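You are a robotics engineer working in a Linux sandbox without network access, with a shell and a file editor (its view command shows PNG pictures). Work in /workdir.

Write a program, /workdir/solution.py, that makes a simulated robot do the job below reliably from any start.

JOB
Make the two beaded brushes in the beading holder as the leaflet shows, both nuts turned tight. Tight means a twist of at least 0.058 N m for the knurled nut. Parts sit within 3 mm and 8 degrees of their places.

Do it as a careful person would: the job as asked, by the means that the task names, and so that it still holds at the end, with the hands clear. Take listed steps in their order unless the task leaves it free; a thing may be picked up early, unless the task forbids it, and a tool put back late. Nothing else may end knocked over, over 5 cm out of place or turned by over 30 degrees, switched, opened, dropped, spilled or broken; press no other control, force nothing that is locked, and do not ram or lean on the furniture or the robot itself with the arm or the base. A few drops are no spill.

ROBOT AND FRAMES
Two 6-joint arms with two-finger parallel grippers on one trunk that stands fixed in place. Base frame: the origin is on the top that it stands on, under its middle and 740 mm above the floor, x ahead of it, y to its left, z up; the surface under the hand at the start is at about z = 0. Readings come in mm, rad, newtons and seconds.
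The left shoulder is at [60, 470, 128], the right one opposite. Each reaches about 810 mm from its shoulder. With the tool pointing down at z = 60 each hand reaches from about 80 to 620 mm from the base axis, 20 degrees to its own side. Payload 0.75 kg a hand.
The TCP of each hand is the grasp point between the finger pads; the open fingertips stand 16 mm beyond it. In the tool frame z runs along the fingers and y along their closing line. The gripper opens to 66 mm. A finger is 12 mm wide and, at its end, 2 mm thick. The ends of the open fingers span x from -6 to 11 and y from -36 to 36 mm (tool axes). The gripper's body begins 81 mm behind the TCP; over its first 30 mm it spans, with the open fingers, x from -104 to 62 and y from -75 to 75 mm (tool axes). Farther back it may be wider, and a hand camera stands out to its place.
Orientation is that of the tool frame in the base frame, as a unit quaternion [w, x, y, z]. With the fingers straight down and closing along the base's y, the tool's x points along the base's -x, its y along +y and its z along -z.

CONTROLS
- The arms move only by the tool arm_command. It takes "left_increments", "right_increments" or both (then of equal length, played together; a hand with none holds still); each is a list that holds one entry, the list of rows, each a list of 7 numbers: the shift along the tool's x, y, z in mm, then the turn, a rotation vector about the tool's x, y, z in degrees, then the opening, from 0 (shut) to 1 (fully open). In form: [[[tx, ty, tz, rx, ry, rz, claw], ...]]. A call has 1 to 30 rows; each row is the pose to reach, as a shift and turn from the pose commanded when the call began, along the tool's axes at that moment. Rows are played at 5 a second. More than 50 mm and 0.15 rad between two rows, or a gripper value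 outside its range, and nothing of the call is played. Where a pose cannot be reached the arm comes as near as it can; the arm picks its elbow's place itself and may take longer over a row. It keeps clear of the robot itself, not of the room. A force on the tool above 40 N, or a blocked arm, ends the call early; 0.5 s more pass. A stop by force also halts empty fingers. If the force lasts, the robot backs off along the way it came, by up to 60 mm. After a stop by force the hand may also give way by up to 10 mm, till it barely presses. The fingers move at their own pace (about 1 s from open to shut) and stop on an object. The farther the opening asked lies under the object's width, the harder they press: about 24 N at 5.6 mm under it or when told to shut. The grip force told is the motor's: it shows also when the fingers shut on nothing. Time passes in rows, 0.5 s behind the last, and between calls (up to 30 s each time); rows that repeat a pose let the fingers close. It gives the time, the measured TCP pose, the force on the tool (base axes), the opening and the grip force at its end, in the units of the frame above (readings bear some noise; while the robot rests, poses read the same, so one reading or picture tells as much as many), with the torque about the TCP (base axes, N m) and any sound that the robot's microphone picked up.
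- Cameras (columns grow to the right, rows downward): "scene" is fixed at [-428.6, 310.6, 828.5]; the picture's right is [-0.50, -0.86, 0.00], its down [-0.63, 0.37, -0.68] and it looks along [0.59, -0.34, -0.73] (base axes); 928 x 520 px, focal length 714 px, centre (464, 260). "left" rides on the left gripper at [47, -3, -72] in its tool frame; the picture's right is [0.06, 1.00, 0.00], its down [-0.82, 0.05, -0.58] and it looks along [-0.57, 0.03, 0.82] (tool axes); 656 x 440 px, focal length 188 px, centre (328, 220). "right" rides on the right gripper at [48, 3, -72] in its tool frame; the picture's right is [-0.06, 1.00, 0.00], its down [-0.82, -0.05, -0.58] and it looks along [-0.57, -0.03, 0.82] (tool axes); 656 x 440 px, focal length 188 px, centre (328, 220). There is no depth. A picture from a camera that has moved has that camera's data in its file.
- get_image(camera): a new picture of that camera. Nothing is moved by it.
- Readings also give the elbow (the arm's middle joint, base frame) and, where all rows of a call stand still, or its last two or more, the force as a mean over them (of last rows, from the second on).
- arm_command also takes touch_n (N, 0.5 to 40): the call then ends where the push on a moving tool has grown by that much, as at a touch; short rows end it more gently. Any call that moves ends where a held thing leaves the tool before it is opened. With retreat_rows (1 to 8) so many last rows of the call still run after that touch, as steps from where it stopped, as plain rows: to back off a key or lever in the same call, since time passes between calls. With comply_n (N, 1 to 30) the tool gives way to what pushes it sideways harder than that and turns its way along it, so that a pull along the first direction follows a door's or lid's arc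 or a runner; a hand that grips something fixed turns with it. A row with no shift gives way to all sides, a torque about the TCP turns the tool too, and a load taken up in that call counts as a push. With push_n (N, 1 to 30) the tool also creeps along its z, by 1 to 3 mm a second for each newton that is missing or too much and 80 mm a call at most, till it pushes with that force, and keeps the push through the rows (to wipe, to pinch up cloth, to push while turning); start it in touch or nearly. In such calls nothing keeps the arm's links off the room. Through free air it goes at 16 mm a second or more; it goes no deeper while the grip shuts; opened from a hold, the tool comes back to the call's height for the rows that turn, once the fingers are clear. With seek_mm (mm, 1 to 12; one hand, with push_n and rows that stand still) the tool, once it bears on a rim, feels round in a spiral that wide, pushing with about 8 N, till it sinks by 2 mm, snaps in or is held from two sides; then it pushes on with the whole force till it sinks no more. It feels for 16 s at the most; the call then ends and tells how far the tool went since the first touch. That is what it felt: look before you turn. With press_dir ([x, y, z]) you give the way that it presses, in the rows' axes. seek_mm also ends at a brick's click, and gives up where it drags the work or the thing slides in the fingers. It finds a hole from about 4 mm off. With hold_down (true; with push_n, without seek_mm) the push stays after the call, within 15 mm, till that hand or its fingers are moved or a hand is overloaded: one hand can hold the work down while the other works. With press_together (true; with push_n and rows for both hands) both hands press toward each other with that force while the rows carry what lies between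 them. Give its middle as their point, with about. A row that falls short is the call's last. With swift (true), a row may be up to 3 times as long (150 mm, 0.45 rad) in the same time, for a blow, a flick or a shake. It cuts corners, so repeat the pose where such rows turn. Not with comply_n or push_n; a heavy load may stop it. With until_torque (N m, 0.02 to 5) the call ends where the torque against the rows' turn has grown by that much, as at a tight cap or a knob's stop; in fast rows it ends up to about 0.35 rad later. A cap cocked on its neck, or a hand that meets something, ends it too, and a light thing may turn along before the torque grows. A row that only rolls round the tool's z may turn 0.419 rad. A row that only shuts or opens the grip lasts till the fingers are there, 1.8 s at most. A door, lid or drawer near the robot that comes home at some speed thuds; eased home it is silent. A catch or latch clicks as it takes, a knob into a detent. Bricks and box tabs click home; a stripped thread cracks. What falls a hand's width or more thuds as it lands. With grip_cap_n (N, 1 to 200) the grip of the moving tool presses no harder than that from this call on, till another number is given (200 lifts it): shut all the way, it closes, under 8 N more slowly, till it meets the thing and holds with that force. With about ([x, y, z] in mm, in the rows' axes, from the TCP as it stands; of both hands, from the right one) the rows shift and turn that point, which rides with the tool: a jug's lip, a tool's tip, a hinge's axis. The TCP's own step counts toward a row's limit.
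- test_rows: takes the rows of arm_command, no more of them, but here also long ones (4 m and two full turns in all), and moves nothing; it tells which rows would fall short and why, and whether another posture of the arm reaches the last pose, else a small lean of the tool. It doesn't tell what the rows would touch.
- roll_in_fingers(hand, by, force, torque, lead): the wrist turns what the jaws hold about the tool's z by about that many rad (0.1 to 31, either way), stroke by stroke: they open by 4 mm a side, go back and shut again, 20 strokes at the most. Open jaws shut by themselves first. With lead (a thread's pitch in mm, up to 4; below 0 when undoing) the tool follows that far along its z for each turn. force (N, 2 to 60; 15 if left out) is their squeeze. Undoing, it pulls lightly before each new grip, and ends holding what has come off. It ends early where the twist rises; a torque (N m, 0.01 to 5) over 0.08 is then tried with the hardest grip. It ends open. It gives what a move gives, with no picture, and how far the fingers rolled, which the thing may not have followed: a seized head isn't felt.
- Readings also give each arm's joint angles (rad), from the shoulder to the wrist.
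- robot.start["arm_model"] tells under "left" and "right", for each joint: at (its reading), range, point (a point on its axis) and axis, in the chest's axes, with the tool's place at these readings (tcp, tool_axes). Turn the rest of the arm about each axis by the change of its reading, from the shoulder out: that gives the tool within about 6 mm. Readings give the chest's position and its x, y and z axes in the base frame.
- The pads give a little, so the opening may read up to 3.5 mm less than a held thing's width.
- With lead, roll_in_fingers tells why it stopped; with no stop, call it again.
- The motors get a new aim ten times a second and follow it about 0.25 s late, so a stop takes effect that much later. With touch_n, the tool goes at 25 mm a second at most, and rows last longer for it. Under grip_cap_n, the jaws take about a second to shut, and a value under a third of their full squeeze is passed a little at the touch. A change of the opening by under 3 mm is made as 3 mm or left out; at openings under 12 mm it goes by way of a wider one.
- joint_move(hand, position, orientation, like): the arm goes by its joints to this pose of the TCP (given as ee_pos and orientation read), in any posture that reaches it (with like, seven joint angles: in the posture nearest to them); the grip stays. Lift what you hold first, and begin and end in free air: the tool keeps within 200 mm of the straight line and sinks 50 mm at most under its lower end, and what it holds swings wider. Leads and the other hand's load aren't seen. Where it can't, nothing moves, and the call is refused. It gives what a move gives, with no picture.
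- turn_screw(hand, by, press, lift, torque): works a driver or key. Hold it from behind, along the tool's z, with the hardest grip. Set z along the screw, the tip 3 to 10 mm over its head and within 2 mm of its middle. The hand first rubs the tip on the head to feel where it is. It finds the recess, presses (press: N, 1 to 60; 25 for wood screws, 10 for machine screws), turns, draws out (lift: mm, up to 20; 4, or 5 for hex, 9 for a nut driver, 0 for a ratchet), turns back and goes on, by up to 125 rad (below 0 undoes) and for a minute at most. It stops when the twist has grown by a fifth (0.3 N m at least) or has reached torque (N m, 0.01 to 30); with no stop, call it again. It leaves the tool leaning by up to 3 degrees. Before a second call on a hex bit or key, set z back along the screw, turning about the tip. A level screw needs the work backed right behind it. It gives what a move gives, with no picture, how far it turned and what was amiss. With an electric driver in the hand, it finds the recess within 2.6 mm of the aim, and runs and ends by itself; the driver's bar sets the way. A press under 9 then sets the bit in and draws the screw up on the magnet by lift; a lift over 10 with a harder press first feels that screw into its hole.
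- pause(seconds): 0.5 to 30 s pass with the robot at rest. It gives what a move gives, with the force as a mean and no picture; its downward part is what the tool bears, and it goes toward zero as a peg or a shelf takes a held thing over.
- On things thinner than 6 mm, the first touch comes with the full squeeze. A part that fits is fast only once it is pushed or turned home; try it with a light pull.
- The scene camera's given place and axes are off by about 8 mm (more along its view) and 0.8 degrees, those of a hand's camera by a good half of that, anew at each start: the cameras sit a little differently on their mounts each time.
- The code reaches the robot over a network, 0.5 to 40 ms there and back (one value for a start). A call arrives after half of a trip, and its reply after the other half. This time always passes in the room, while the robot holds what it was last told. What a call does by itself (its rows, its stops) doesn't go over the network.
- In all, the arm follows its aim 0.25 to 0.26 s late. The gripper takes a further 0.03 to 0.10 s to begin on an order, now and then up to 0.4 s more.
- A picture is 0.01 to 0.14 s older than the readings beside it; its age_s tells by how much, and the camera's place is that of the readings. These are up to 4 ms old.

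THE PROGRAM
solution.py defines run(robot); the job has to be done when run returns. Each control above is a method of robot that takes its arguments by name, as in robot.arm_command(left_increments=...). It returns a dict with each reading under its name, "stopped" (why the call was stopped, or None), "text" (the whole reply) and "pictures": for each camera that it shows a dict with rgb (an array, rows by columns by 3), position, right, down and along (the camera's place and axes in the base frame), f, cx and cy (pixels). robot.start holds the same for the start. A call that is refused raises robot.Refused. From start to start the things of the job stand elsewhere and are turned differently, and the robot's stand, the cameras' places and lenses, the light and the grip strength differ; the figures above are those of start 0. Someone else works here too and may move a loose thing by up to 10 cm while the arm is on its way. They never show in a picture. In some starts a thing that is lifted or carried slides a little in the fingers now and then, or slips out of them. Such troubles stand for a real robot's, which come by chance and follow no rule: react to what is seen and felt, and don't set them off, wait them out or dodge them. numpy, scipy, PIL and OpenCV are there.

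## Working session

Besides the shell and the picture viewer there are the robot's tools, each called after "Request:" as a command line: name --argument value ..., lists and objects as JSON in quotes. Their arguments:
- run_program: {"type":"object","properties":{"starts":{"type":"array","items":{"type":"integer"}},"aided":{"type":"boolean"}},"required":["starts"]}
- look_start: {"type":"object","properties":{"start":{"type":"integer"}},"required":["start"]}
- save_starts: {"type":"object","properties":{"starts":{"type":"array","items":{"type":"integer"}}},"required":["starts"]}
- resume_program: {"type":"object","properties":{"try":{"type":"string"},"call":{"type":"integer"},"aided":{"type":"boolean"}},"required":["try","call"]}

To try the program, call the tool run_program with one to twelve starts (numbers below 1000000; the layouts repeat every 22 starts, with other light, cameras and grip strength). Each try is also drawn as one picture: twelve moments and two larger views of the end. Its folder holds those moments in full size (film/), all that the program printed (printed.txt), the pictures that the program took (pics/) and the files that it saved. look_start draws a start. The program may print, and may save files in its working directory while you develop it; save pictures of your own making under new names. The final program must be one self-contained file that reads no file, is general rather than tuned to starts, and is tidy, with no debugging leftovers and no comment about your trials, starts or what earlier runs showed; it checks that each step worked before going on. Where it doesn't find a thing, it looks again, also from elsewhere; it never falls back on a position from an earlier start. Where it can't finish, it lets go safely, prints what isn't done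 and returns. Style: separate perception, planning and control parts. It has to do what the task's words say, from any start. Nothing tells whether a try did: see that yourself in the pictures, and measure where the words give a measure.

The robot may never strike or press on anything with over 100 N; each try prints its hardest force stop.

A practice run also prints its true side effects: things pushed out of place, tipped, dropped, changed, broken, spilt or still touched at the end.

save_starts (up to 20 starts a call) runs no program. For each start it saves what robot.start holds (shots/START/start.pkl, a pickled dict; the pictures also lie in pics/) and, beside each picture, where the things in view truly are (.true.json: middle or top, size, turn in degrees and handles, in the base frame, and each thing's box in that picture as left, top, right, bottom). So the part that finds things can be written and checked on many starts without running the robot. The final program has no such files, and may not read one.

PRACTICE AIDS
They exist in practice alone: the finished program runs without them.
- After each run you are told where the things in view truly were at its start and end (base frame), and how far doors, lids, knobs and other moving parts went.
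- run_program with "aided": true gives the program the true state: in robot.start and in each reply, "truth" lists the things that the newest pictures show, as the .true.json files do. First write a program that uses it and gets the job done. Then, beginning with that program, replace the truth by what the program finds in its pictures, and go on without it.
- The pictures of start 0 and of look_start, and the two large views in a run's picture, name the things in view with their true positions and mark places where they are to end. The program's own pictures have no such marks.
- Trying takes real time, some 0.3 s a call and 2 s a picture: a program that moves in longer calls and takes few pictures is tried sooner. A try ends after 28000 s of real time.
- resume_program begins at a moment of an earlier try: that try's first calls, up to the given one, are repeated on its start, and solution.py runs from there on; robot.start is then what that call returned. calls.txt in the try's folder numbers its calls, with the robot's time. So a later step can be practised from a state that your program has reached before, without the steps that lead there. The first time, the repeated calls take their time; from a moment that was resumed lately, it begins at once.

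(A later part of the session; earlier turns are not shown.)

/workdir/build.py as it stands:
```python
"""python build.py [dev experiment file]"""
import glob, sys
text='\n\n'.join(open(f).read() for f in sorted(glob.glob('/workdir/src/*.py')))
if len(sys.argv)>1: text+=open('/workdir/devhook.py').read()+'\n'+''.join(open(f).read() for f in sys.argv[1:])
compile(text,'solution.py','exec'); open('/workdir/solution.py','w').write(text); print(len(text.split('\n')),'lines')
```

```bash
cd /workdir && sed -n 170,206p src/64_handling.py && python build.py e8.py && cat src/20_kinematics.py src/30_vision.py
```

```text
        raise Trouble(f"the {self.kind.name} doesn't go in as it is held")

    def sinks(self, top, depth, least):
        """Whether the tool gets straight down from a pose by the least depth. One that lags but meets no
        force is sent farther."""
        for reach in (depth, depth + 4):
            self.arm.glide(shift(z=-reach) @ top, 0.1, learn=False)
            self.feel()
            miss = self.arm.miss(top)
            if miss[Z] > least:
                return length(miss[:2]) < 4.5
            if self.arm.bears:
                break
        return False

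    def slide_home(self, goal):
        put = self.tool_for(goal)
        self.arm.glide(put, 0.25, learn=False)
        if self.arm.miss(put)[Z] < -8:
            self.arm.glide(shift(z=self.target.descent) @ put, 0.3, learn=False)
            raise Trouble(f"the {self.kind.name} sticks on its way down")
        self.let_go(put)

    def start_nut(self, side, tip):
        """Turns the nut onto the thread, and lets go of it only when it holds under a light pull."""
        arm = self.arm
        self.feel_in(self.in_line(self.bring(wrist=-STROKE / 2), NUT_LEVEL), tip, 7, 2.7)
        arm.roll(STROKE / 2 - arm.wrist, 0.25)
        turned = arm.tool
        if not self.finder.lifts_stack(arm, side, certainty=0.72):
            self.check()
            arm.glide(shift(z=22) @ turned, 0.3)
            raise Trouble("the nut doesn't catch the thread")
        arm.glide(turned, 0.15, learn=False)
        self.let_go(turned)

    # ---- after a trouble
3084 lines
# ======================================================================================================
# KINEMATICS
# ======================================================================================================

JOINTS = [0, 1, 3, 4, 5, 6]
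TOOL_ALONG_ARM = turn(Y, np.pi / 2)


class Chain:
    """An arm with a waist, a shoulder, an elbow and a wrist whose three axes meet."""

    def __init__(self, model, chest_height):
        points = np.array(model["point"])
        self.base = shift(*points[1] + chest_height * UP)
        upper = points[3] - points[1]
        self.upper = length(upper)
        self.fore = length(points[5] - points[3])
        self.hand = length(model["tcp"] - points[5])
        self.mirror = np.sign(model["axis"][0][Z])
        outward = np.cross(model["axis"][1], UP)
        self.crank = np.arctan2(upper @ outward, upper[Z]) - model["at"][1]
        self.limits = np.array(model["range"])[JOINTS].T

    @property
    def shoulder(self):
        return place(self.base)

    def frames(self, joints):
        """The elbow's place, the wrist's place and the tool's pose."""
        waist, shoulder, elbow, roll, bend, spin = np.moveaxis(joints, -1, 0)
        plane = self.base @ turn(Z, self.mirror * waist)
        at_elbow = plane @ turn(Y, shoulder + self.crank) @ shift(z=self.upper)
        at_wrist = at_elbow @ turn(Y, elbow - self.crank - np.pi / 2) @ shift(self.fore)
        hand = at_wrist @ turn(X, self.mirror * roll) @ turn(Y, bend) @ turn(X, self.mirror * spin)
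        return place(at_elbow), place(at_wrist), hand @ shift(self.hand) @ TOOL_ALONG_ARM

    def tool(self, joints):
        return self.frames(joints)[2]

    def solve(self, tool):
        """The joint angles for a pose of the tool, with the elbow up; NaN where it is out of reach."""
        tool = inverse(self.base) @ tool
        wrist = place(tool) - self.hand * axis_of(tool, Z)
        span, rise = length(wrist), np.arctan2(wrist[..., Z], length(wrist[..., :2]))
        with np.errstate(invalid="ignore"):
            at_shoulder = np.arccos((self.upper ** 2 + span ** 2 - self.fore ** 2) / (2 * self.upper * span))
            at_wrist = np.arccos((self.fore ** 2 + span ** 2 - self.upper ** 2) / (2 * self.fore * span))
        shoulder, dip = np.pi / 2 - rise - at_shoulder - self.crank, at_wrist - rise
        hand = turn(Y, -dip) @ turn(Z, -heading(wrist)) @ tool @ TOOL_ALONG_ARM.T
        return np.stack([
            self.mirror * heading(wrist), shoulder, dip - shoulder + np.pi / 2,
            self.mirror * np.arctan2(hand[..., 1, 0], -hand[..., 2, 0]),
            np.arccos(np.clip(hand[..., 0, 0], -1, 1)),
            self.mirror * np.arctan2(hand[..., 0, 1], hand[..., 0, 2])], axis=-1)

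    def ease(self, joints):
        """How far a posture lies from the joints' ends, a stretched elbow and a straight wrist."""
        low = np.maximum(self.limits[0] + 0.09, (-2.6, -1.0, 0.6, -2.0, 0.3, -np.inf))
        high = np.minimum(self.limits[1] - 0.09, (2.6, 1.2, 2.8, 2.0, np.inf, np.inf))
        return np.nan_to_num(np.minimum(joints - low, high - joints).min(axis=-1), nan=-1.0)

    def weight(self, joints):
        """The torque (N m) that the arm's own weight puts on each joint."""
        step = 1e-4
        elbow, wrist, tool = self.frames(joints[..., None, :] + np.vstack([np.zeros(6), step * np.eye(6)]))
        hand = place(tool @ shift(5, 0, -110))
        energy = 9.81e-3 * (0.72 * elbow[..., Z] + 0.65 * wrist[..., Z] + 0.6 * hand[..., Z])
        return (energy[..., :1] - energy[..., 1:]) / step


class Calibration:
    """What lies between an arm's readings and the truth: each joint's zero and its flex under the arm's
    weight, the seat of the hand's camera, and the stand of the arm's foot."""
    ZEROS, FLEX, SEAT, STAND = slice(0, 6), slice(6, 12), slice(12, 18), slice(18, 24)
    SPREAD = np.r_[[2 * DEG] * 6, 1e-6, 5e-4, 1e-3, 4e-3, 4e-3, 1e-6,
                   [5.0] * 3, [0.5 * DEG] * 3, 3.5, 3.5, 2.0, 0.45 * DEG, 0.45 * DEG, 1e-6]

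    def __init__(self, nominal, given_seat):
        self.nominal, self.given_seat = nominal, given_seat
        self.chain = copy(nominal)
        self.values = np.zeros(len(self.SPREAD))

    def adopt(self, values):
        self.values = values
        self.chain.base = self.nominal.base @ nudge(values[self.STAND])

    def error(self, joints, values=None):
        """True joint angles less those read."""
        values = self.values if values is None else values
        return values[..., self.ZEROS] + values[..., self.FLEX] * self.nominal.weight(joints)

    def as_read(self, joints):
        return joints - self.error(joints - self.error(joints))

    def seat(self, values=None):
        """The camera's pose in the tool frame."""
        return self.given_seat @ nudge((self.values if values is None else values)[..., self.SEAT])

    def camera(self, joints_read, values=None):
        values = self.values if values is None else values
        stand = self.nominal.base @ nudge(values[..., self.STAND]) @ inverse(self.nominal.base)
        return stand @ self.nominal.tool(joints_read + self.error(joints_read, values)) @ self.seat(values)
# ======================================================================================================
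# PERCEPTION: pictures
# ======================================================================================================

def picture_pose(picture):
    """The camera's pose as the picture tells it: x to the right, y down, z along the view."""
    pose = shift(*picture["position"])
    pose[:3, :3] = Rotation.from_matrix(np.stack([picture[k] for k in ("right", "down", "along")], 1)).as_matrix()
    return pose


def chroma(rgb):
    """The logarithms of red and of blue over green; shade leaves them nearly as they are."""
    logs = np.log(rgb + 8.0)
    return logs[..., ::2] - logs[..., 1:2]


class Colours:
    """Colours that are scaled so that the table in full light is (100, 100, 100)."""

    def __init__(self, values):
        self.values, self.tint, self.light = values, chroma(values), values.mean(axis=-1)
        self.hue, self.strength = heading(self.tint) / DEG, length(self.tint)

    def are(self, name):
        """Whether they have one of the TINTS, or the table's own."""
        if name == "table":
            return (length((self.tint - (0.01, -0.02)) / (0.08, 0.13)) < 1) & (self.light > 30) & (self.light < 145)
        (low, high), (least, most) = TINTS[name]
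        return (((self.hue - low) % 360 < high - low) & (self.strength > least) & (self.strength < most)
                & (self.light > (48 if name == "pale" else 24)))

    @cached_property
    def backdrop(self):
        return self.are("table") | self.are("wood")

    @cached_property
    def black(self):
        """The robot's own colour."""
        return (self.light < 24) | ((self.light < 38) & ~self.backdrop & (self.strength < 0.27))


def table_colour(rgb, seed=None):
    """The colour of the table, which is the greenest of the large areas, in this camera's cast."""
    pixels = cv2.blur(rgb, (3, 3))[::3, ::3].reshape(-1, 3).astype(np.float32)
    pixels = pixels[pixels.mean(axis=1) > 60]
    tints = chroma(pixels)
    if seed is None:
        low, high = np.percentile(tints[:, 0], (2, 8))
        seed = np.median(pixels[(tints[:, 0] >= low) & (tints[:, 0] <= high)], axis=0)
    for _ in range(4):
        near = length((tints - chroma(seed)) / (0.05, 0.09)) < 1
        if near.sum() > 600:
            seed = np.median(pixels[near], axis=0)
    return seed


@dataclass
class View:
    """A picture with its camera. Colours are judged against the table's."""
    rgb: np.ndarray
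    focal: float
    centre: np.ndarray
    pose: np.ndarray
    table: np.ndarray

    @classmethod
    def of(cls, picture, pose, table=None):
        centre = np.array([picture["cx"], picture["cy"]]) - 0.5
        return cls(picture["rgb"], picture["f"], centre, pose, table_colour(picture["rgb"], table))

    @cached_property
    def colour(self):
        return cv2.GaussianBlur(self.rgb.astype(np.float32), (0, 0), 0.6) * np.float32(100 / self.table)

    @cached_property
    def colours(self):
        return Colours(cv2.GaussianBlur(self.colour, (0, 0), 0.7))

    @cached_property
    def glare(self):
        return (self.rgb[..., :2].min(axis=-1) > 205) & ~self.colours.backdrop

    @cached_property
    def gilded(self):
        """Glare with gold at its rim: a lamp that is mirrored in gold may look white."""
        _, labels = cv2.connectedComponents(self.glare.astype(np.uint8))
        rims = np.where(self.glare, 0, ndimage.maximum_filter(labels, 7)).ravel()
        golden = np.bincount(rims, self.colours.are("golden").ravel(), labels.max() + 1)
        is_gold = golden > 0.07 * np.bincount(rims, minlength=len(golden))
        return ndimage.maximum_filter(self.glare & is_gold[labels], 3)

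    def tinted(self, name):
        """Where the picture shows things of one of the TINTS."""
        return self.colours.are(name) | self.gilded if name == "golden" else self.colours.are(name) & ~self.gilded

    @property
    def eye(self):
        return place(self.pose)

    def seen_from(self, frame):
        """The same picture with its camera's pose given in another frame."""
        view = copy(self)
        view.pose = inverse(frame) @ self.pose
        return view

    def project(self, points, pose=None):
        """Pixels of points in the base frame; NaN for those behind the camera."""
        local = carry(inverse(self.pose if pose is None else pose), points)
        depth = np.where(local[..., 2:] > 5, local[..., 2:], np.nan)
        return local[..., :2] / depth * self.focal + self.centre

    def rays(self, pixels):
        flat = (np.asarray(pixels) - self.centre) / self.focal
        return unit(np.concatenate([flat, np.ones_like(flat[..., :1])], axis=-1) @ self.pose[:3, :3].T)

    def at_height(self, pixels, z):
        """Where the pixels' rays meet a level plane."""
        rays = self.rays(pixels)
        return self.eye + rays * ((z - self.eye[Z]) / rays[..., Z])[..., None]

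    def shows(self, pixels, border=0):
        return np.all((pixels >= border) & (pixels <= np.array(self.rgb.shape[1::-1]) - 1 - border), axis=-1)


def sample(image, pixels):
    """The image's values at these pixels, and zero outside it."""
    pixels = np.nan_to_num(pixels, nan=-9.0).clip(-9, 9999).astype(np.float32)
    rows = pixels.reshape(-1, pixels.shape[-2], 2)
    values = cv2.remap(np.asarray(image, np.float32), rows, None, cv2.INTER_LINEAR)
    return values.reshape(pixels.shape[:-1] + image.shape[2:])


EDGE_STEP = 0.5


def profiles(view, pixels, normals, reach):
    """Colours along lines across an outline: the offsets, and for each offset the colour a little
    inside it, just inside it, just outside it and a little outside it."""
    offsets = np.arange(-reach - 2, reach + 2.01, EDGE_STEP)
    colours = sample(view.colour, pixels[:, None] + offsets[:, None] * normals[:, None])
    return offsets[4:-4], (colours[:, :-8], colours[:, 3:-5], colours[:, 5:-3], colours[:, 8:])


def best_edges(offsets, strength, allowed, least):
    """On each line, the offset of the strongest allowed edge, nearer ones being preferred, or NaN."""
    before, here, after = strength[:, :-2], strength[:, 1:-1], strength[:, 2:]
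    peaks = allowed[:, 1:-1] & (here >= before) & (here >= after) & (here > least)
    best = np.argmax(peaks * here * np.exp(-0.5 * (offsets[1:-1] / offsets[-1]) ** 2), axis=1)
    pick = np.arange(len(best)), best
    bend = np.minimum(before[pick] - 2 * here[pick] + after[pick], -1e-6)
    return np.where(peaks[pick], offsets[1:-1][best] + 0.5 * EDGE_STEP * (before[pick] - after[pick]) / bend, np.nan)


def robust_fit(residuals, values, prior, scale, rounds=4):
    """Values near zero (prior: their inverse covariance) that make most residuals small.
    Gives them, the residuals, and the normal equations of the residuals alone."""
    for _ in range(rounds):
        errors, jacobian = map(np.nan_to_num, slopes(residuals, values))
        weighted = jacobian.T / (scale ** 2 + errors ** 2)
        information, pull = weighted @ jacobian, weighted @ (jacobian @ values - errors)
        values = np.linalg.solve(information + prior, pull)
    return values, residuals(values[None])[0], (information, pull)
```

```bash
cd /workdir && cat src/36_stock.py src/38_layout.py
```

```text
# ======================================================================================================
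# PERCEPTION: the stock of loose things
# ======================================================================================================

@dataclass(eq=False)
class Thing:
    """A loose thing: what it seems to be, where, how well it fitted and from how far that was seen."""
    kind: Kind
    pose: np.ndarray
    quality: float
    distance: float
    inspected: bool = False

    @property
    def middle(self):
        return carry(self.pose, [-15 * UP * (self.kind.shape is BRUSH)])[0]

    @property
    def mark(self):
        """The place at which its first tint shows."""
        return carry(self.pose, [BRISTLES_MIDDLE * UP * (self.kind.shape is BRUSH)])[0]

    @property
    def solids(self):
        return solids_of(self.kind, self.pose)


def solids_of(kind, pose):
    """A loose thing as an obstacle."""
    shape = kind.shape
    if shape is BRUSH:
        return [Solid(kind.name, pose @ shift(z=-HEAD_LENGTH / 2), (8, 13.5, HEAD_LENGTH / 2)),
                Solid(kind.name, pose @ shift(z=COLLAR_TOP / 2), (13.5, 13.5, COLLAR_TOP / 2), True),
                Solid("rod", pose @ shift(z=ROD_TIP / 2), (2, 2, ROD_TIP / 2), True)]
    return [Solid(kind.name, pose, (shape.width / 2, shape.width / 2, shape.height / 2), shape is not CUBE)]


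def in_sight(eyes, spots, solids, margin=0.0):
    """Whether the lines from eyes to spots pass all solids by a margin."""
    eyes, spots = np.broadcast_arrays(eyes, spots)
    points = spots[..., None, :] + (eyes - spots)[..., None, :] * np.linspace(0, 1, 18)[:, None] ** 1.5
    return distances(solids, points).min(axis=(-1, -2)) > margin


def in_work_area(station, spots, margin=0.0):
    local, (low, high) = carry(inverse(station), np.atleast_2d(spots))[:, :2], np.transpose([WORK_X, WORK_Y])
    return np.all((local > low + margin) & (local < high - margin), axis=1)


@dataclass
class Sighting:
    """A patch of a tint that has the size of a part and lies on the table or the wood."""
    view: View
    tint: str
    spot: np.ndarray
    floor: float

    @property
    def distance(self):
        return length(self.spot - self.view.eye)


def sightings(view, station, solids, tints=tuple(sorted({kind.tint for kind in KINDS.values()}))):
    """The sightings in a picture, less those that lie on or behind any of the solids."""
    for tint in tints:
        mask = cv2.morphologyEx(view.tinted(tint).astype(np.uint8), cv2.MORPH_OPEN, np.ones((3, 3), np.uint8))
        count, labels, boxes, middles = cv2.connectedComponentsWithStats(mask)
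        for label in range(1, count):
            ray = view.rays(middles[label])
            if ray[Z] > -0.4 or not view.shows(middles[label], 6):
                continue
            floor = next((z for z in map(top_of, WOODWORK) if floor_under(station, view.at_height(middles[label], z + 9)) == z), 0.0)
            spot, square_on = view.at_height(middles[label], floor + 9), ray @ axis_of(view.pose, Z)
            scale = length(spot - view.eye) / view.focal * square_on
            left, top, width, height, area = boxes[label]
            if not 40 < area * scale ** 2 * square_on < 1700 or max(width, height) * scale * square_on > 70:
                continue
            pad = int(9 / scale) + 3
            window = np.s_[max(top - pad, 0):top + height + pad, max(left - pad, 0):left + width + pad]
            away = ndimage.distance_transform_edt(labels[window] != label)
            surround = view.colours.backdrop[window][(away > pad / 2) & (away <= pad)]
            foot = view.at_height(middles[label], floor + 3)
            if surround.sum() > 0.4 * len(surround) and in_work_area(station, spot) and in_sight(view.eye, foot, solids, 2.0):
                yield Sighting(view, tint, spot, floor)


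def spot_of(view, tint, spot, station, solids):
    """The place of the sighting of a tint that is nearest to a spot, and whether there is one near by."""
    near = [each.spot for each in sightings(view, station, solids, [tint]) if length(each.spot - spot) < 28]
    return min(near, key=lambda each: length(each - spot), default=spot), bool(near)


@dataclass
class Stock:
    """The loose things as they were last seen, and the tints and places at which a close look found none."""
    things: list = field(default_factory=list)
    refuted: list = field(default_factory=list)
    RANGE = 420.0

    def of_kind(self, kind):
        """Inspected things come first, then those that fitted best."""
        found = [thing for thing in self.things if thing.kind is kind]
        return sorted(found, key=lambda thing: (not thing.inspected, -thing.quality))

    def mistakable_for(self, kind):
        return [thing for thing in self.things if thing.kind.tint == kind.tint and not thing.inspected]

    def at(self, pose):
        return next((thing for thing in self.things if thing.pose is pose), None)

    def forget(self, thing):
        self.things = [each for each in self.things if each is not thing]

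    def enter(self, thing):
        """Adds a thing in the place of any that it overlaps."""
        self.things = [each for each in self.things if distances(thing.solids, each.middle).min() > 3] + [thing]

    def explaining(self, sighting):
        """The thing that a sighting belongs to, if any."""
        line = sighting.spot + unit(sighting.view.eye - sighting.spot) * np.arange(-6, 30, 6)[:, None]
        return next((thing for thing in self.things if distances(thing.solids, line).min() < 4
                     and (sighting.tint in thing.kind.tints or thing.inspected or thing.kind.shape is BRUSH)), None)

    def update(self, views, station, solids):
        """Enters what the pictures show newly, or from much nearer than before."""
        seen = [each for view in views for each in sightings(view, station, solids) if each.distance < self.RANGE]
        brushes = {kind.tint: kind for kind in KINDS.values() if kind.shape is BRUSH}
        seen.sort(key=lambda each: (each.tint not in brushes, each.distance))
        refuted = 2 * self.refuted
        for sighting in seen:
            known = self.explaining(sighting)
            if known and (known.inspected or known.distance < 1.5 * sighting.distance):
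                continue
            if sum(tint == sighting.tint and length(spot - sighting.spot) < 12 for tint, spot in refuted) > 1:
                continue
            alike = [each.view for each in seen if each.tint == sighting.tint and length(each.spot - sighting.spot) < 12]
            alike = list({id(view): view for view in [sighting.view] + alike}.values())[:2]
            match = identify(alike, sighting.tint, sighting.spot, station)
            if match:
                self.enter(Thing(match.kind, match.pose, match.score, sighting.distance))
            else:
                refuted.append((sighting.tint, sighting.spot))


def identify(views, tint, spot, station):
    """The match of whatever of this tint lies at a place; None if nothing fits."""
    floor = floor_under(station, spot)
    for kind in KINDS.values():
        if kind.tint == tint and kind.shape is BRUSH:
            match = identify_brush(views, kind, spot, floor, station @ CRADLES)
            if match.outline > 0.3:
                return match
    if tint == "brown":
        return None
    match = identify_part(views, tint, spot, floor)
    return match if match.is_likely and match.score > 0.25 and tint_share(views, match.kind, match.pose) > 0.15 else None
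# ======================================================================================================
# PERCEPTION: all that is known of the table
# ======================================================================================================

@dataclass
class Layout:
    """The station's pose, the leaflet's pose in the station's frame, the arms' shoulders, the loose things,
    and how many parts each socket has got."""
    station: np.ndarray
    leaflet: np.ndarray
    shoulders: list
    stock: Stock = field(default_factory=Stock)
    levels: dict = field(default_factory=lambda: dict.fromkeys(RECIPE, 0))

    def seat(self, side, level):
        return self.station @ seat(side, level)

    def stack(self, side):
        return Stack(self.station, side)

    def floor(self, spot):
        return floor_under(self.station, spot)

    def furniture(self):
        feet = [solid.moved(shift(*shoulder[:2])) for shoulder in self.shoulders for solid in ARM_FOOT]
        station = [*WOODWORK, *FITTINGS, *FENCE, *(solid.moved(self.leaflet) for solid in LEAFLET)]
        return [solid.moved(self.station) for solid in station] + list(POST) + feet

    def stacks(self):
        """What stands in the sockets; a rod is named after its side."""
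        solids = []
        for side, level in self.levels.items():
            if level:
                solids += [cylinder("stack", (0, SOCKET_Y[side], HOLDER_TOP), (0, SOCKET_Y[side], HOLDER_TOP + height), radius)
                           for height, radius in ((COLLAR_TOP, 13.5), (stack_height(side, level), 11))]
                solids.append(cylinder(side, (0, SOCKET_Y[side], HOLDER_TOP), (0, SOCKET_Y[side], HOLDER_TOP + ROD_TIP), 2))
        return [solid.moved(self.station) for solid in solids]

    def screens(self):
        """The fixed things that hide what lies behind them."""
        return [solid for solid in self.furniture() + self.stacks() if solid.name not in ("pin", *RECIPE)]

    def solids(self, *but):
        """All obstacles, but for some loose things or the rods of some sides."""
        loose = [solid for thing in self.stock.things if thing not in but for solid in thing.solids]
        return self.furniture() + [solid for solid in self.stacks() if solid.name not in but] + loose


class Coverage:
    """Which places on the table the hands' cameras have shown from near by."""
    RANGE = 300.0

    def __init__(self, layout):
        cells = carry(layout.station, grid(np.arange(*WORK_X, 20), np.arange(*WORK_Y, 20), 9))
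        cells[:, Z] += [layout.floor(cell) for cell in cells]
        self.cells = cells[distances(layout.screens(), cells).min(axis=1) > 7]
        self.seen, self.ever_seen = np.zeros((2, len(self.cells)), bool)

    def add(self, view, screens):
        pixels = view.project(self.cells)
        shown = view.shows(pixels, 12) & (length(self.cells - view.eye) < self.RANGE) & (view.rays(pixels)[:, Z] < -0.5)
        shown &= sample(view.colours.black, pixels) < 0.5
        shown[shown] = in_sight(view.eye, self.cells[shown], screens, 4.0)
        self.seen |= shown
        self.ever_seen |= shown

    @property
    def shown(self):
        return self.cells[self.ever_seen]

    def mark(self, spot, radius, seen):
        self.seen[length((self.cells - spot)[:, :2]) <= radius] = seen

    def next_spot(self, around, radius):
        """The unseen place near a spot that has most unseen ones round it; None if there is none."""
        apart = length((self.cells - around)[:, :2])
        wanted = ~self.seen & (apart < radius)
        if not wanted.any():
            return None
        cells, weights = self.cells[wanted], np.exp(-apart[wanted] / 110)
        return cells[np.argmax(np.exp(-0.5 * (length(cells[:, None] - cells) / 60) ** 2) @ weights)]
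```

Request:
run_program --starts '[130,131,132,133,134,135,136,137,138,139,140,141]' --aided false

```text
start 130: the program ran to its end; ended at 1192 s after 749 calls; force stops 0; side effects: none; picture: runs/033_start130/film.png
truly, at the start (base frame, mm): pink blush brush middle [172.0, -247.0, 26.0], turned -90.0 degrees; pink round bead middle [268.0, -43.0, 9.0], turned 79.0 degrees; gold disc bead middle [286.0, 413.0, 5.0], turned -115.0 degrees; white cube bead middle [87.0, -24.0, 8.0], turned -177.0 degrees; purple barrel bead middle [142.0, 104.0, 18.0], turned 151.0 degrees; brown contour brush middle [172.0, -323.0, 26.0], turned -90.0 degrees; teal cube bead middle [232.0, 386.0, 8.0], turned -65.0 degrees; yellow barrel bead middle [274.0, 328.0, 10.0], turned 21.0 degrees; silver disc bead middle [315.0, 27.0, 5.0], turned 128.0 degrees; blue round bead middle [253.0, 274.0, 9.0], turned -25.0 degrees; knurled nut middle [304.0, -252.0, 9.0], turned 22.0 degrees; knurled nut middle [306.0, -120.0, 9.0], turned 103.0 degrees; leaflet middle [489.0, -45.0, 133.0], turned -82.0 degrees; green cube bead middle [194.0, 171.0, 16.0], turned -90.0 degrees; red round bead middle [136.0, 225.0, 17.0], turned -90.0 degrees
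truly, at the end (base frame, mm): pink blush brush middle [166.0, -8.0, 76.0], turned 91.0 degrees; pink round bead middle [165.0, -8.0, 81.0], turned 90.0 degrees; gold disc bead middle [165.0, -8.0, 95.0], turned 179.0 degrees; white cube bead middle [165.0, -8.0, 108.0], turned 180.0 degrees; purple barrel bead middle [165.0, -8.0, 126.0], turned 152.0 degrees; brown contour brush middle [165.0, -91.0, 76.0], turned -89.0 degrees; teal cube bead middle [165.0, -92.0, 80.0], turned 88.0 degrees; yellow barrel bead middle [165.0, -92.0, 98.0], turned -90.0 degrees; silver disc bead middle [165.0, -91.0, 113.0], turned 136.0 degrees; blue round bead middle [165.0, -91.0, 127.0], turned -49.0 degrees; knurled nut middle [166.0, -8.0, 144.0], turned -99.0 degrees; knurled nut middle [165.0, -91.0, 144.0], turned -173.0 degrees; red round bead middle [136.0, 225.0, 17.0], turned -90.0 degrees; green cube bead middle [194.0, 171.0, 16.0], turned -90.0 degrees; notebook middle [625.0, -620.0, 7.0], turned -95.0 degrees
Trouble with the white cube bead: the white cube bead isn't where it was.
Trouble with the white cube bead: the way down isn't free.
Trouble with the white cube bead: the way down isn't free.
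Trouble with the white cube bead: the way down isn't free.
Trouble with the white cube bead: out of reach.
Trouble with the white cube bead: the way down isn't free.
Trouble with the white cube bead: the way down isn't free.
Trouble with the white cube bead: out of reach.
Trouble with the white cube bead: the way down isn't free.
Trouble with the white cube bead: the way down isn't free.
Trouble with the white cube bead: out of reach.
Trouble with the white cube bead: out of reach.
Trouble with the white cube bead: the way down isn't free.
Trouble with the white cube bead: the way down isn't free.
The blue round bead seems to have slid in the fingers.
Trouble with the blue round bead: the blue round bead sticks on its way down.
Both brushes are made.
calls 749 clock 1192 real 1074

start 131: the program ran to its end; ended at 1027 s after 651 calls; force stops 0; side effects: none; picture: runs/033_start131/film.png
truly, at the start (base frame, mm): pink blush brush middle [122.0, -247.0, 26.0], turned -90.0 degrees; pink round bead middle [179.0, -53.0, 9.0], turned 3.0 degrees; gold disc bead middle [244.0, -94.0, 5.0], turned -157.0 degrees; white cube bead middle [196.0, 138.0, 8.0], turned -92.0 degrees; purple barrel bead middle [69.0, 47.0, 10.0], turned 71.0 degrees; brown contour brush middle [122.0, -323.0, 26.0], turned -90.0 degrees; teal cube bead middle [143.0, 72.0, 8.0], turned -31.0 degrees; yellow barrel bead middle [176.0, -170.0, 10.0], turned -78.0 degrees; silver disc bead middle [-81.0, 331.0, 5.0], turned -144.0 degrees; blue round bead middle [195.0, 36.0, 9.0], turned 179.0 degrees; knurled nut middle [196.0, -397.0, 9.0], turned 21.0 degrees; knurled nut middle [202.0, -124.0, 9.0], turned -105.0 degrees; leaflet middle [433.0, -25.0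, 133.0], turned -101.0 degrees; green cube bead middle [144.0, 171.0, 16.0], turned -90.0 degrees; red round bead middle [86.0, 225.0, 17.0], turned -90.0 degrees
truly, at the end (base frame, mm): pink blush brush middle [116.0, -7.0, 76.0], turned 90.0 degrees; pink round bead middle [116.0, -7.0, 81.0], turned 18.0 degrees; gold disc bead middle [116.0, -7.0, 95.0], turned -123.0 degrees; white cube bead middle [116.0, -7.0, 108.0], turned 2.0 degrees; purple barrel bead middle [116.0, -7.0, 126.0], turned 87.0 degrees; brown contour brush middle [115.0, -92.0, 76.0], turned 91.0 degrees; teal cube bead middle [116.0, -92.0, 80.0], turned 177.0 degrees; yellow barrel bead middle [115.0, -91.0, 98.0], turned -64.0 degrees; silver disc bead middle [116.0, -92.0, 113.0], turned 13.0 degrees; blue round bead middle [115.0, -91.0, 127.0], turned -166.0 degrees; knurled nut middle [116.0, -7.0, 144.0], turned 104.0 degrees; knurled nut middle [115.0, -92.0, 144.0], turned 107.0 degrees; red round bead middle [86.0, 225.0, 17.0], turned -90.0 degrees; green cube bead middle [144.0, 171.0, 16.0], turned -90.0 degrees; notebook middle [575.0, -620.0, 7.0], turned -95.0 degrees; magnifying glass middle [615.0, 500.0, 9.0], turned -70.0 degrees
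Trouble with the knurled nut: the way down isn't free.
Both brushes are made.
calls 651 clock 1027 real 976

start 132: the program ran to its end; ended at 999 s after 646 calls; force stops 0; side effects: none; picture: runs/033_start132/film.png
truly, at the start (base frame, mm): pink blush brush middle [172.0, -247.0, 26.0], turned -90.0 degrees; pink round bead middle [213.0, -39.0, 9.0], turned -92.0 degrees; gold disc bead middle [253.0, 192.0, 5.0], turned 103.0 degrees; white cube bead middle [64.0, -141.0, 8.0], turned 88.0 degrees; purple barrel bead middle [367.0, 172.0, 10.0], turned -59.0 degrees; brown contour brush middle [172.0, -323.0, 26.0], turned -90.0 degrees; teal cube bead middle [298.0, 176.0, 8.0], turned 51.0 degrees; yellow barrel bead middle [59.0, -75.0, 10.0], turned 78.0 degrees; blue round bead middle [288.0, 313.0, 9.0], turned -13.0 degrees; knurled nut middle [318.0, -396.0, 9.0], turned 157.0 degrees; knurled nut middle [233.0, -132.0, 9.0], turned 160.0 degrees; leaflet middle [402.0, -133.0, 133.0], turned -77.0 degrees; green cube bead middle [194.0, 171.0, 16.0], turned -90.0 degrees; red round bead middle [136.0, 225.0, 17.0], turned -90.0 degrees
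truly, at the end (base frame, mm): pink blush brush middle [165.0, -7.0, 76.0], turned -88.0 degrees; pink round bead middle [166.0, -7.0, 81.0], turned -114.0 degrees; gold disc bead middle [165.0, -7.0, 95.0], turned 89.0 degrees; white cube bead middle [166.0, -7.0, 108.0], turned 88.0 degrees; purple barrel bead middle [166.0, -7.0, 126.0], turned -92.0 degrees; brown contour brush middle [165.0, -91.0, 76.0], turned -90.0 degrees; teal cube bead middle [166.0, -92.0, 80.0], turned 90.0 degrees; silver disc bead middle [166.0, -92.0, 113.0], turned 54.0 degrees; blue round bead middle [165.0, -91.0, 127.0], turned -75.0 degrees; knurled nut middle [165.0, -7.0, 144.0], turned -153.0 degrees; knurled nut middle [165.0, -91.0, 144.0], turned 3.0 degrees; red round bead middle [136.0, 225.0, 17.0], turned -90.0 degrees; green cube bead middle [194.0, 171.0, 16.0], turned -90.0 degrees; leaflet middle [402.0, -133.0, 133.0], turned -77.0 degrees
Both brushes are made.
calls 646 clock 999 real 966

start 133: the program ran to its end; ended at 854 s after 524 calls; force stops 0; side effects: none; picture: runs/033_start133/film.png
truly, at the start (base frame, mm): pink blush brush middle [172.0, -147.0, 26.0], turned -90.0 degrees; pink round bead middle [175.0, 233.0, 17.0], turned -97.0 degrees; gold disc bead middle [265.0, 196.0, 5.0], turned -107.0 degrees; white cube bead middle [269.0, -4.0, 8.0], turned -121.0 degrees; purple barrel bead middle [70.0, 77.0, 10.0], turned -168.0 degrees; brown contour brush middle [172.0, -223.0, 26.0], turned -90.0 degrees; teal cube bead middle [219.0, 532.0, 8.0], turned 111.0 degrees; yellow barrel bead middle [391.0, 358.0, 10.0], turned 19.0 degrees; silver disc bead middle [256.0, 333.0, 5.0], turned -38.0 degrees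; blue round bead middle [174.0, 310.0, 17.0], turned -180.0 degrees; knurled nut middle [114.0, -296.0, 9.0], turned 174.0 degrees; knurled nut middle [233.0, -315.0, 9.0], turned 74.0 degrees; notebook middle [625.0, -520.0, 7.0], turned -95.0 degrees; green cube bead middle [194.0, 271.0, 16.0], turned -90.0 degrees; red round bead middle [136.0, 325.0, 17.0], turned -90.0 degrees; leaflet middle [459.0, 71.0, 133.0], turned -83.0 degrees
truly, at the end (base frame, mm): pink blush brush middle [165.0, 91.0, 76.0], turned 90.0 degrees; pink round bead middle [165.0, 91.0, 81.0], turned -112.0 degrees; gold disc bead middle [166.0, 91.0, 95.0], turned -143.0 degrees; white cube bead middle [166.0, 91.0, 108.0], turned -90.0 degrees; purple barrel bead middle [166.0, 91.0, 126.0], turned -158.0 degrees; brown contour brush middle [165.0, 8.0, 76.0], turned 91.0 degrees; teal cube bead middle [165.0, 8.0, 80.0], turned 0.0 degrees; yellow barrel bead middle [165.0, 7.0, 98.0], turned -41.0 degrees; silver disc bead middle [165.0, 7.0, 113.0], turned -87.0 degrees; blue round bead middle [165.0, 7.0, 127.0], turned 147.0 degrees; knurled nut middle [165.0, 91.0, 144.0], turned -91.0 degrees; knurled nut middle [165.0, 8.0, 144.0], turned 138.0 degrees; red round bead middle [136.0, 325.0, 17.0], turned -90.0 degrees; green cube bead middle [194.0, 271.0, 16.0], turned -90.0 degrees; notebook middle [625.0, -520.0, 7.0], turned -95.0 degrees; leaflet middle [459.0, 71.0, 133.0], turned -83.0 degrees
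Both brushes are made.
calls 524 clock 854 real 824

start 134: the program ran to its end; ended at 1034 s after 651 calls; force stops 0; side effects: none; picture: runs/033_start134/film.png
truly, at the start (base frame, mm): pink blush brush middle [172.0, -147.0, 26.0], turned -90.0 degrees; pink round bead middle [207.0, 358.0, 17.0], turned -30.0 degrees; gold disc bead middle [258.0, 140.0, 5.0], turned 162.0 degrees; white cube bead middle [241.0, 91.0, 8.0], turned 66.0 degrees; purple barrel bead middle [335.0, 469.0, 10.0], turned 84.0 degrees; brown contour brush middle [172.0, -223.0, 26.0], turned -90.0 degrees; teal cube bead middle [271.0, 318.0, 8.0], turned 7.0 degrees; yellow barrel bead middle [-31.0, 279.0, 10.0], turned -23.0 degrees; silver disc bead middle [74.0, 148.0, 5.0], turned 92.0 degrees; blue round bead middle [94.0, 48.0, 9.0], turned 72.0 degrees; knurled nut middle [25.0, -269.0, 9.0], turned -133.0 degrees; knurled nut middle [32.0, -160.0, 9.0], turned 70.0 degrees; notebook middle [625.0, -520.0, 7.0], turned -95.0 degrees; green cube bead middle [194.0, 271.0, 16.0], turned -90.0 degrees; red round bead middle [136.0, 325.0, 17.0], turned -90.0 degrees; magnifying glass middle [665.0, 600.0, 9.0], turned -70.0 degrees
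truly, at the end (base frame, mm): pink blush brush middle [165.0, 91.0, 76.0], turned 92.0 degrees; pink round bead middle [165.0, 91.0, 81.0], turned -58.0 degrees; gold disc bead middle [165.0, 91.0, 95.0], turned 147.0 degrees; white cube bead middle [165.0, 91.0, 108.0], turned 88.0 degrees; purple barrel bead middle [165.0, 91.0, 126.0], turned 8.0 degrees; brown contour brush middle [165.0, 8.0, 76.0], turned 91.0 degrees; teal cube bead middle [165.0, 9.0, 80.0], turned 1.0 degrees; yellow barrel bead middle [165.0, 8.0, 98.0], turned 6.0 degrees; silver disc bead middle [165.0, 9.0, 113.0], turned 105.0 degrees; blue round bead middle [164.0, 9.0, 127.0], turned 88.0 degrees; knurled nut middle [165.0, 91.0, 144.0], turned 172.0 degrees; knurled nut middle [165.0, 8.0, 144.0], turned -97.0 degrees; red round bead middle [136.0, 325.0, 17.0], turned -90.0 degrees; green cube bead middle [194.0, 271.0, 16.0], turned -90.0 degrees; notebook middle [625.0, -520.0, 7.0], turned -95.0 degrees
Trouble with the blue round bead: the blue round bead isn't where it was.
Trouble with the knurled nut: the knurled nut doesn't go in as it is held.
Both brushes are made.
calls 651 clock 1034 real 959

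start 135: the program ran to its end; ended at 882 s after 536 calls; force stops 0; side effects: none; picture: runs/033_start135/film.png
truly, at the start (base frame, mm): pink blush brush middle [172.0, -247.0, 26.0], turned -90.0 degrees; pink round bead middle [243.0, -12.0, 9.0], turned -48.0 degrees; gold disc bead middle [272.0, 61.0, 5.0], turned -136.0 degrees; white cube bead middle [4.0, 280.0, 8.0], turned 30.0 degrees; purple barrel bead middle [79.0, 334.0, 8.0], turned -43.0 degrees; brown contour brush middle [172.0, -323.0, 26.0], turned -90.0 degrees; teal cube bead middle [250.0, 121.0, 8.0], turned -90.0 degrees; yellow barrel bead middle [52.0, -72.0, 10.0], turned -165.0 degrees; silver disc bead middle [36.0, 331.0, 5.0], turned -29.0 degrees; blue round bead middle [345.0, 345.0, 9.0], turned -26.0 degrees; knurled nut middle [270.0, -82.0, 9.0], turned -70.0 degrees; knurled nut middle [27.0, -124.0, 9.0], turned 66.0 degrees; notebook middle [625.0, -620.0, 7.0], turned -95.0 degrees; leaflet middle [451.0, -92.0, 133.0], turned -79.0 degrees; red round bead middle [136.0, 225.0, 17.0], turned -90.0 degrees; green cube bead middle [194.0, 171.0, 16.0], turned -90.0 degrees
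truly, at the end (base frame, mm): pink blush brush middle [165.0, -8.0, 76.0], turned 89.0 degrees; pink round bead middle [164.0, -7.0, 81.0], turned -33.0 degrees; gold disc bead middle [164.0, -8.0, 95.0], turned -154.0 degrees; white cube bead middle [164.0, -8.0, 108.0], turned 90.0 degrees; purple barrel bead middle [164.0, -8.0, 126.0], turned 143.0 degrees; brown contour brush middle [164.0, -92.0, 76.0], turned -89.0 degrees; teal cube bead middle [165.0, -92.0, 80.0], turned -92.0 degrees; silver disc bead middle [164.0, -93.0, 113.0], turned -137.0 degrees; blue round bead middle [165.0, -93.0, 127.0], turned -73.0 degrees; knurled nut middle [165.0, -8.0, 144.0], turned -176.0 degrees; knurled nut middle [164.0, -92.0, 144.0], turned -59.0 degrees; red round bead middle [136.0, 225.0, 17.0], turned -90.0 degrees; green cube bead middle [194.0, 171.0, 16.0], turned -90.0 degrees; leaflet middle [451.0, -92.0, 133.0], turned -79.0 degrees; notebook middle [625.0, -620.0, 7.0], turned -95.0 degrees
Both brushes are made.
calls 536 clock 882 real 814

start 136: the program ran to its end; ended at 827 s after 511 calls; force stops 0; side effects: none; picture: runs/033_start136/film.png
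truly, at the start (base frame, mm): pink blush brush middle [172.0, -247.0, 26.0], turned -90.0 degrees; pink round bead middle [283.0, 10.0, 9.0], turned -121.0 degrees; gold disc bead middle [91.0, 50.0, 5.0], turned 17.0 degrees; white cube bead middle [52.0, 95.0, 8.0], turned 8.0 degrees; purple barrel bead middle [183.0, 460.0, 10.0], turned -50.0 degrees; brown contour brush middle [172.0, -323.0, 26.0], turned -90.0 degrees; teal cube bead middle [77.0, 339.0, 8.0], turned 15.0 degrees; yellow barrel bead middle [357.0, 323.0, 10.0], turned -167.0 degrees; blue round bead middle [283.0, 228.0, 9.0], turned 132.0 degrees; knurled nut middle [38.0, -128.0, 9.0], turned -166.0 degrees; knurled nut middle [297.0, -231.0, 9.0], turned 19.0 degrees; notebook middle [625.0, -620.0, 7.0], turned -95.0 degrees; red round bead middle [136.0, 225.0, 17.0], turned -90.0 degrees; green cube bead middle [194.0, 171.0, 16.0], turned -90.0 degrees; leaflet middle [447.0, 58.0, 133.0], turned -80.0 degrees
truly, at the end (base frame, mm): pink blush brush middle [165.0, -8.0, 76.0], turned 90.0 degrees; pink round bead middle [165.0, -8.0, 81.0], turned -137.0 degrees; gold disc bead middle [165.0, -8.0, 95.0], turned 21.0 degrees; white cube bead middle [165.0, -8.0, 108.0], turned -1.0 degrees; purple barrel bead middle [165.0, -8.0, 126.0], turned -53.0 degrees; brown contour brush middle [165.0, -92.0, 76.0], turned -92.0 degrees; teal cube bead middle [165.0, -92.0, 80.0], turned 178.0 degrees; yellow barrel bead middle [165.0, -92.0, 98.0], turned 160.0 degrees; silver disc bead middle [165.0, -92.0, 113.0], turned 175.0 degrees; blue round bead middle [165.0, -92.0, 127.0], turned 85.0 degrees; knurled nut middle [165.0, -92.0, 144.0], turned -29.0 degrees; knurled nut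 middle [165.0, -8.0, 144.0], turned -172.0 degrees; red round bead middle [136.0, 225.0, 17.0], turned -90.0 degrees; green cube bead middle [194.0, 171.0, 16.0], turned -90.0 degrees; notebook middle [625.0, -620.0, 7.0], turned -95.0 degrees
Both brushes are made.
calls 511 clock 827 real 818

start 137: the program ran to its end; ended at 973 s after 629 calls; force stops 0; side effects: none; picture: runs/033_start137/film.png
truly, at the start (base frame, mm): pink blush brush middle [172.0, -247.0, 26.0], turned -90.0 degrees; pink round bead middle [-8.0, 266.0, 9.0], turned 164.0 degrees; gold disc bead middle [162.0, 100.0, 13.0], turned 118.0 degrees; white cube bead middle [240.0, 147.0, 8.0], turned 103.0 degrees; purple barrel bead middle [225.0, 386.0, 10.0], turned -53.0 degrees; brown contour brush middle [172.0, -323.0, 26.0], turned -90.0 degrees; teal cube bead middle [6.0, 195.0, 8.0], turned 165.0 degrees; yellow barrel bead middle [232.0, -137.0, 10.0], turned -133.0 degrees; silver disc bead middle [37.0, 326.0, 5.0], turned -135.0 degrees; blue round bead middle [287.0, 125.0, 9.0], turned 100.0 degrees; knurled nut middle [267.0, -64.0, 9.0], turned -83.0 degrees; knurled nut middle [50.0, -111.0, 9.0], turned 56.0 degrees; leaflet middle [422.0, -174.0, 133.0], turned -96.0 degrees; green cube bead middle [194.0, 171.0, 16.0], turned -90.0 degrees; red round bead middle [136.0, 225.0, 17.0], turned -90.0 degrees; magnifying glass middle [665.0, 500.0, 9.0], turned -70.0 degrees
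truly, at the end (base frame, mm): pink blush brush middle [164.0, -8.0, 76.0], turned 91.0 degrees; pink round bead middle [164.0, -9.0, 81.0], turned -175.0 degrees; gold disc bead middle [164.0, -9.0, 95.0], turned 111.0 degrees; white cube bead middle [164.0, -9.0, 108.0], turned -92.0 degrees; purple barrel bead middle [164.0, -9.0, 126.0], turned -103.0 degrees; brown contour brush middle [165.0, -92.0, 76.0], turned -88.0 degrees; teal cube bead middle [165.0, -92.0, 80.0], turned -91.0 degrees; yellow barrel bead middle [165.0, -92.0, 98.0], turned -141.0 degrees; silver disc bead middle [165.0, -92.0, 113.0], turned 8.0 degrees; blue round bead middle [165.0, -92.0, 127.0], turned 63.0 degrees; knurled nut middle [164.0, -8.0, 144.0], turned 99.0 degrees; knurled nut middle [165.0, -92.0, 144.0], turned -45.0 degrees; leaflet middle [422.0, -174.0, 133.0], turned -96.0 degrees; red round bead middle [136.0, 225.0, 17.0], turned -90.0 degrees; green cube bead middle [194.0, 171.0, 16.0], turned -90.0 degrees; notebook middle [625.0, -620.0, 7.0], turned -95.0 degrees
The pink blush brush seems to have slid in the fingers.
Both brushes are made.
calls 629 clock 973 real 950

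start 138: the program ran to its end; ended at 981 s after 614 calls; force stops 0; side effects: none; picture: runs/033_start138/film.png
truly, at the start (base frame, mm): pink blush brush middle [172.0, -247.0, 26.0], turned -90.0 degrees; pink round bead middle [156.0, 269.0, 17.0], turned -125.0 degrees; gold disc bead middle [256.0, 318.0, 5.0], turned -45.0 degrees; white cube bead middle [29.0, 266.0, 8.0], turned 153.0 degrees; purple barrel bead middle [152.0, 328.0, 18.0], turned 62.0 degrees; brown contour brush middle [172.0, -323.0, 26.0], turned -90.0 degrees; teal cube bead middle [280.0, 147.0, 8.0], turned 118.0 degrees; yellow barrel bead middle [243.0, 24.0, 10.0], turned 90.0 degrees; silver disc bead middle [55.0, 127.0, 5.0], turned -42.0 degrees; blue round bead middle [20.0, 327.0, 9.0], turned 111.0 degrees; knurled nut middle [339.0, -374.0, 9.0], turned 94.0 degrees; knurled nut middle [243.0, -75.0, 9.0], turned 33.0 degrees; notebook middle [625.0, -620.0, 7.0], turned -95.0 degrees; red round bead middle [136.0, 225.0, 17.0], turned -90.0 degrees
truly, at the end (base frame, mm): pink blush brush middle [165.0, -7.0, 76.0], turned 92.0 degrees; pink round bead middle [165.0, -7.0, 81.0], turned -148.0 degrees; gold disc bead middle [165.0, -7.0, 95.0], turned -98.0 degrees; white cube bead middle [165.0, -7.0, 108.0], turned 177.0 degrees; purple barrel bead middle [165.0, -7.0, 126.0], turned 41.0 degrees; brown contour brush middle [164.0, -92.0, 76.0], turned -91.0 degrees; teal cube bead middle [165.0, -92.0, 80.0], turned -90.0 degrees; yellow barrel bead middle [165.0, -92.0, 98.0], turned 89.0 degrees; silver disc bead middle [165.0, -92.0, 113.0], turned -58.0 degrees; blue round bead middle [165.0, -92.0, 127.0], turned -87.0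 degrees; knurled nut middle [164.0, -92.0, 144.0], turned -86.0 degrees; knurled nut middle [165.0, -7.0, 144.0], turned -94.0 degrees; red round bead middle [136.0, 225.0, 17.0], turned -90.0 degrees; green cube bead middle [194.0, 171.0, 16.0], turned -90.0 degrees; notebook middle [625.0, -620.0, 7.0], turned -95.0 degrees
Both brushes are made.
calls 614 clock 981 real 945

start 139: the program ran to its end; ended at 845 s after 542 calls; force stops 0; side effects: none; picture: runs/033_start139/film.png
truly, at the start (base frame, mm): pink blush brush middle [172.0, -247.0, 26.0], turned -90.0 degrees; pink round bead middle [242.0, 39.0, 9.0], turned -38.0 degrees; gold disc bead middle [252.0, 205.0, 5.0], turned -177.0 degrees; white cube bead middle [327.0, 204.0, 8.0], turned 122.0 degrees; purple barrel bead middle [302.0, 357.0, 10.0], turned 157.0 degrees; brown contour brush middle [172.0, -323.0, 26.0], turned -90.0 degrees; teal cube bead middle [331.0, 154.0, 8.0], turned -145.0 degrees; yellow barrel bead middle [260.0, -38.0, 10.0], turned -44.0 degrees; silver disc bead middle [103.0, 94.0, 10.0], turned 73.0 degrees; blue round bead middle [246.0, 97.0, 9.0], turned 121.0 degrees; knurled nut middle [65.0, -222.0, 9.0], turned -176.0 degrees; knurled nut middle [72.0, -146.0, 9.0], turned 148.0 degrees; green cube bead middle [194.0, 171.0, 16.0], turned -90.0 degrees; leaflet middle [450.0, -111.0, 133.0], turned -70.0 degrees; red round bead middle [136.0, 225.0, 17.0], turned -90.0 degrees
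truly, at the end (base frame, mm): pink blush brush middle [165.0, -7.0, 76.0], turned 89.0 degrees; pink round bead middle [165.0, -7.0, 81.0], turned -54.0 degrees; gold disc bead middle [165.0, -7.0, 95.0], turned 151.0 degrees; white cube bead middle [165.0, -7.0, 108.0], turned 92.0 degrees; purple barrel bead middle [165.0, -7.0, 126.0], turned 93.0 degrees; brown contour brush middle [165.0, -91.0, 76.0], turned -89.0 degrees; teal cube bead middle [165.0, -92.0, 80.0], turned -179.0 degrees; yellow barrel bead middle [165.0, -92.0, 98.0], turned -49.0 degrees; silver disc bead middle [164.0, -91.0, 113.0], turned 50.0 degrees; blue round bead middle [165.0, -91.0, 127.0], turned 101.0 degrees; knurled nut middle [165.0, -91.0, 144.0], turned -55.0 degrees; knurled nut middle [165.0, -7.0, 144.0], turned 136.0 degrees; red round bead middle [136.0, 225.0, 17.0], turned -90.0 degrees; green cube bead middle [194.0, 171.0, 16.0], turned -90.0 degrees; leaflet middle [450.0, -111.0, 133.0], turned -70.0 degrees; notebook middle [625.0, -620.0, 7.0], turned -95.0 degrees
Trouble with the silver disc bead: the way down isn't free.
Both brushes are made.
calls 542 clock 845 real 779

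start 140: the program ran to its end; ended at 106 s after 66 calls; force stops 0; side effects: none; picture: runs/033_start140/film.png
truly, at the start (base frame, mm): pink blush brush middle [172.0, -247.0, 26.0], turned -90.0 degrees; pink round bead middle [41.0, 100.0, 9.0], turned -83.0 degrees; gold disc bead middle [55.0, 310.0, 5.0], turned 70.0 degrees; white cube bead middle [258.0, 166.0, 8.0], turned -152.0 degrees; purple barrel bead middle [301.0, 32.0, 10.0], turned -79.0 degrees; brown contour brush middle [172.0, -323.0, 26.0], turned -90.0 degrees; teal cube bead middle [91.0, 25.0, 8.0], turned -138.0 degrees; silver disc bead middle [253.0, -39.0, 5.0], turned 56.0 degrees; blue round bead middle [297.0, 390.0, 9.0], turned -33.0 degrees; knurled nut middle [370.0, -459.0, 9.0], turned -95.0 degrees; knurled nut middle [237.0, -412.0, 9.0], turned -94.0 degrees; leaflet middle [452.0, -147.0, 133.0], turned -95.0 degrees; green cube bead middle [194.0, 171.0, 16.0], turned -90.0 degrees; red round bead middle [136.0, 225.0, 17.0], turned -90.0 degrees; magnifying glass middle [665.0, 500.0, 9.0], turned -70.0 degrees
truly, at the end (base frame, mm): pink blush brush middle [172.0, -247.0, 26.0], turned -90.0 degrees; pink round bead middle [41.0, 100.0, 9.0], turned -83.0 degrees; gold disc bead middle [55.0, 310.0, 5.0], turned 70.0 degrees; white cube bead middle [258.0, 166.0, 8.0], turned -152.0 degrees; purple barrel bead middle [301.0, 32.0, 10.0], turned -79.0 degrees; brown contour brush middle [172.0, -323.0, 26.0], turned -90.0 degrees; teal cube bead middle [91.0, 25.0, 8.0], turned -138.0 degrees; silver disc bead middle [253.0, -39.0, 5.0], turned 56.0 degrees; blue round bead middle [297.0, 390.0, 9.0], turned -33.0 degrees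; knurled nut middle [370.0, -459.0, 9.0], turned -95.0 degrees; knurled nut middle [237.0, -412.0, 9.0], turned -94.0 degrees; red round bead middle [136.0, 225.0, 17.0], turned -90.0 degrees; green cube bead middle [194.0, 171.0, 16.0], turned -90.0 degrees; leaflet middle [452.0, -147.0, 133.0], turned -95.0 degrees; notebook middle [625.0, -620.0, 7.0], turned -95.0 degrees
Giving up: the right camera can't make out the holder.
Not done: pink blush brush (left); brown contour brush (right); pink round bead (left); teal cube bead (right); gold disc bead (left); yellow barrel bead (right); white cube bead (left); silver disc bead (right); purple barrel bead (left); blue round bead (right); knurled nut (left); knurled nut (right).
calls 66 clock 106 real 82

start 141: the program ran to its end; ended at 916 s after 574 calls; force stops 0; side effects: none; picture: runs/033_start141/film.png
truly, at the start (base frame, mm): pink blush brush middle [172.0, -247.0, 26.0], turned -90.0 degrees; pink round bead middle [255.0, -55.0, 9.0], turned -168.0 degrees; gold disc bead middle [321.0, 228.0, 5.0], turned -117.0 degrees; white cube bead middle [305.0, 169.0, 8.0], turned 85.0 degrees; purple barrel bead middle [353.0, 109.0, 10.0], turned -103.0 degrees; brown contour brush middle [172.0, -323.0, 26.0], turned -90.0 degrees; teal cube bead middle [232.0, 16.0, 8.0], turned 73.0 degrees; yellow barrel bead middle [-10.0, 92.0, 10.0], turned -1.0 degrees; silver disc bead middle [243.0, -101.0, 5.0], turned 172.0 degrees; blue round bead middle [354.0, 299.0, 9.0], turned 28.0 degrees; knurled nut middle [2.0, -201.0, 9.0], turned 137.0 degrees; knurled nut middle [183.0, -439.0, 9.0], turned -62.0 degrees; leaflet middle [436.0, -133.0, 133.0], turned -87.0 degrees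; green cube bead middle [194.0, 171.0, 16.0], turned -90.0 degrees; red round bead middle [136.0, 225.0, 17.0], turned -90.0 degrees
truly, at the end (base frame, mm): pink blush brush middle [165.0, -7.0, 76.0], turned 90.0 degrees; pink round bead middle [166.0, -7.0, 81.0], turned -152.0 degrees; gold disc bead middle [165.0, -7.0, 95.0], turned -146.0 degrees; white cube bead middle [166.0, -7.0, 108.0], turned 88.0 degrees; purple barrel bead middle [166.0, -7.0, 126.0], turned -125.0 degrees; brown contour brush middle [165.0, -91.0, 76.0], turned -88.0 degrees; teal cube bead middle [165.0, -91.0, 80.0], turned 87.0 degrees; yellow barrel bead middle [165.0, -91.0, 98.0], turned -21.0 degrees; silver disc bead middle [165.0, -91.0, 113.0], turned 180.0 degrees; blue round bead middle [165.0, -91.0, 127.0], turned -46.0 degrees; knurled nut middle [165.0, -91.0, 144.0], turned 17.0 degrees; knurled nut middle [165.0, -7.0, 144.0], turned 91.0 degrees; red round bead middle [136.0, 225.0, 17.0], turned -90.0 degrees; green cube bead middle [194.0, 171.0, 16.0], turned -90.0 degrees; leaflet middle [436.0, -133.0, 133.0], turned -87.0 degrees; notebook middle [625.0, -620.0, 7.0], turned -95.0 degrees
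Both brushes are made.
calls 574 clock 916 real 891
```

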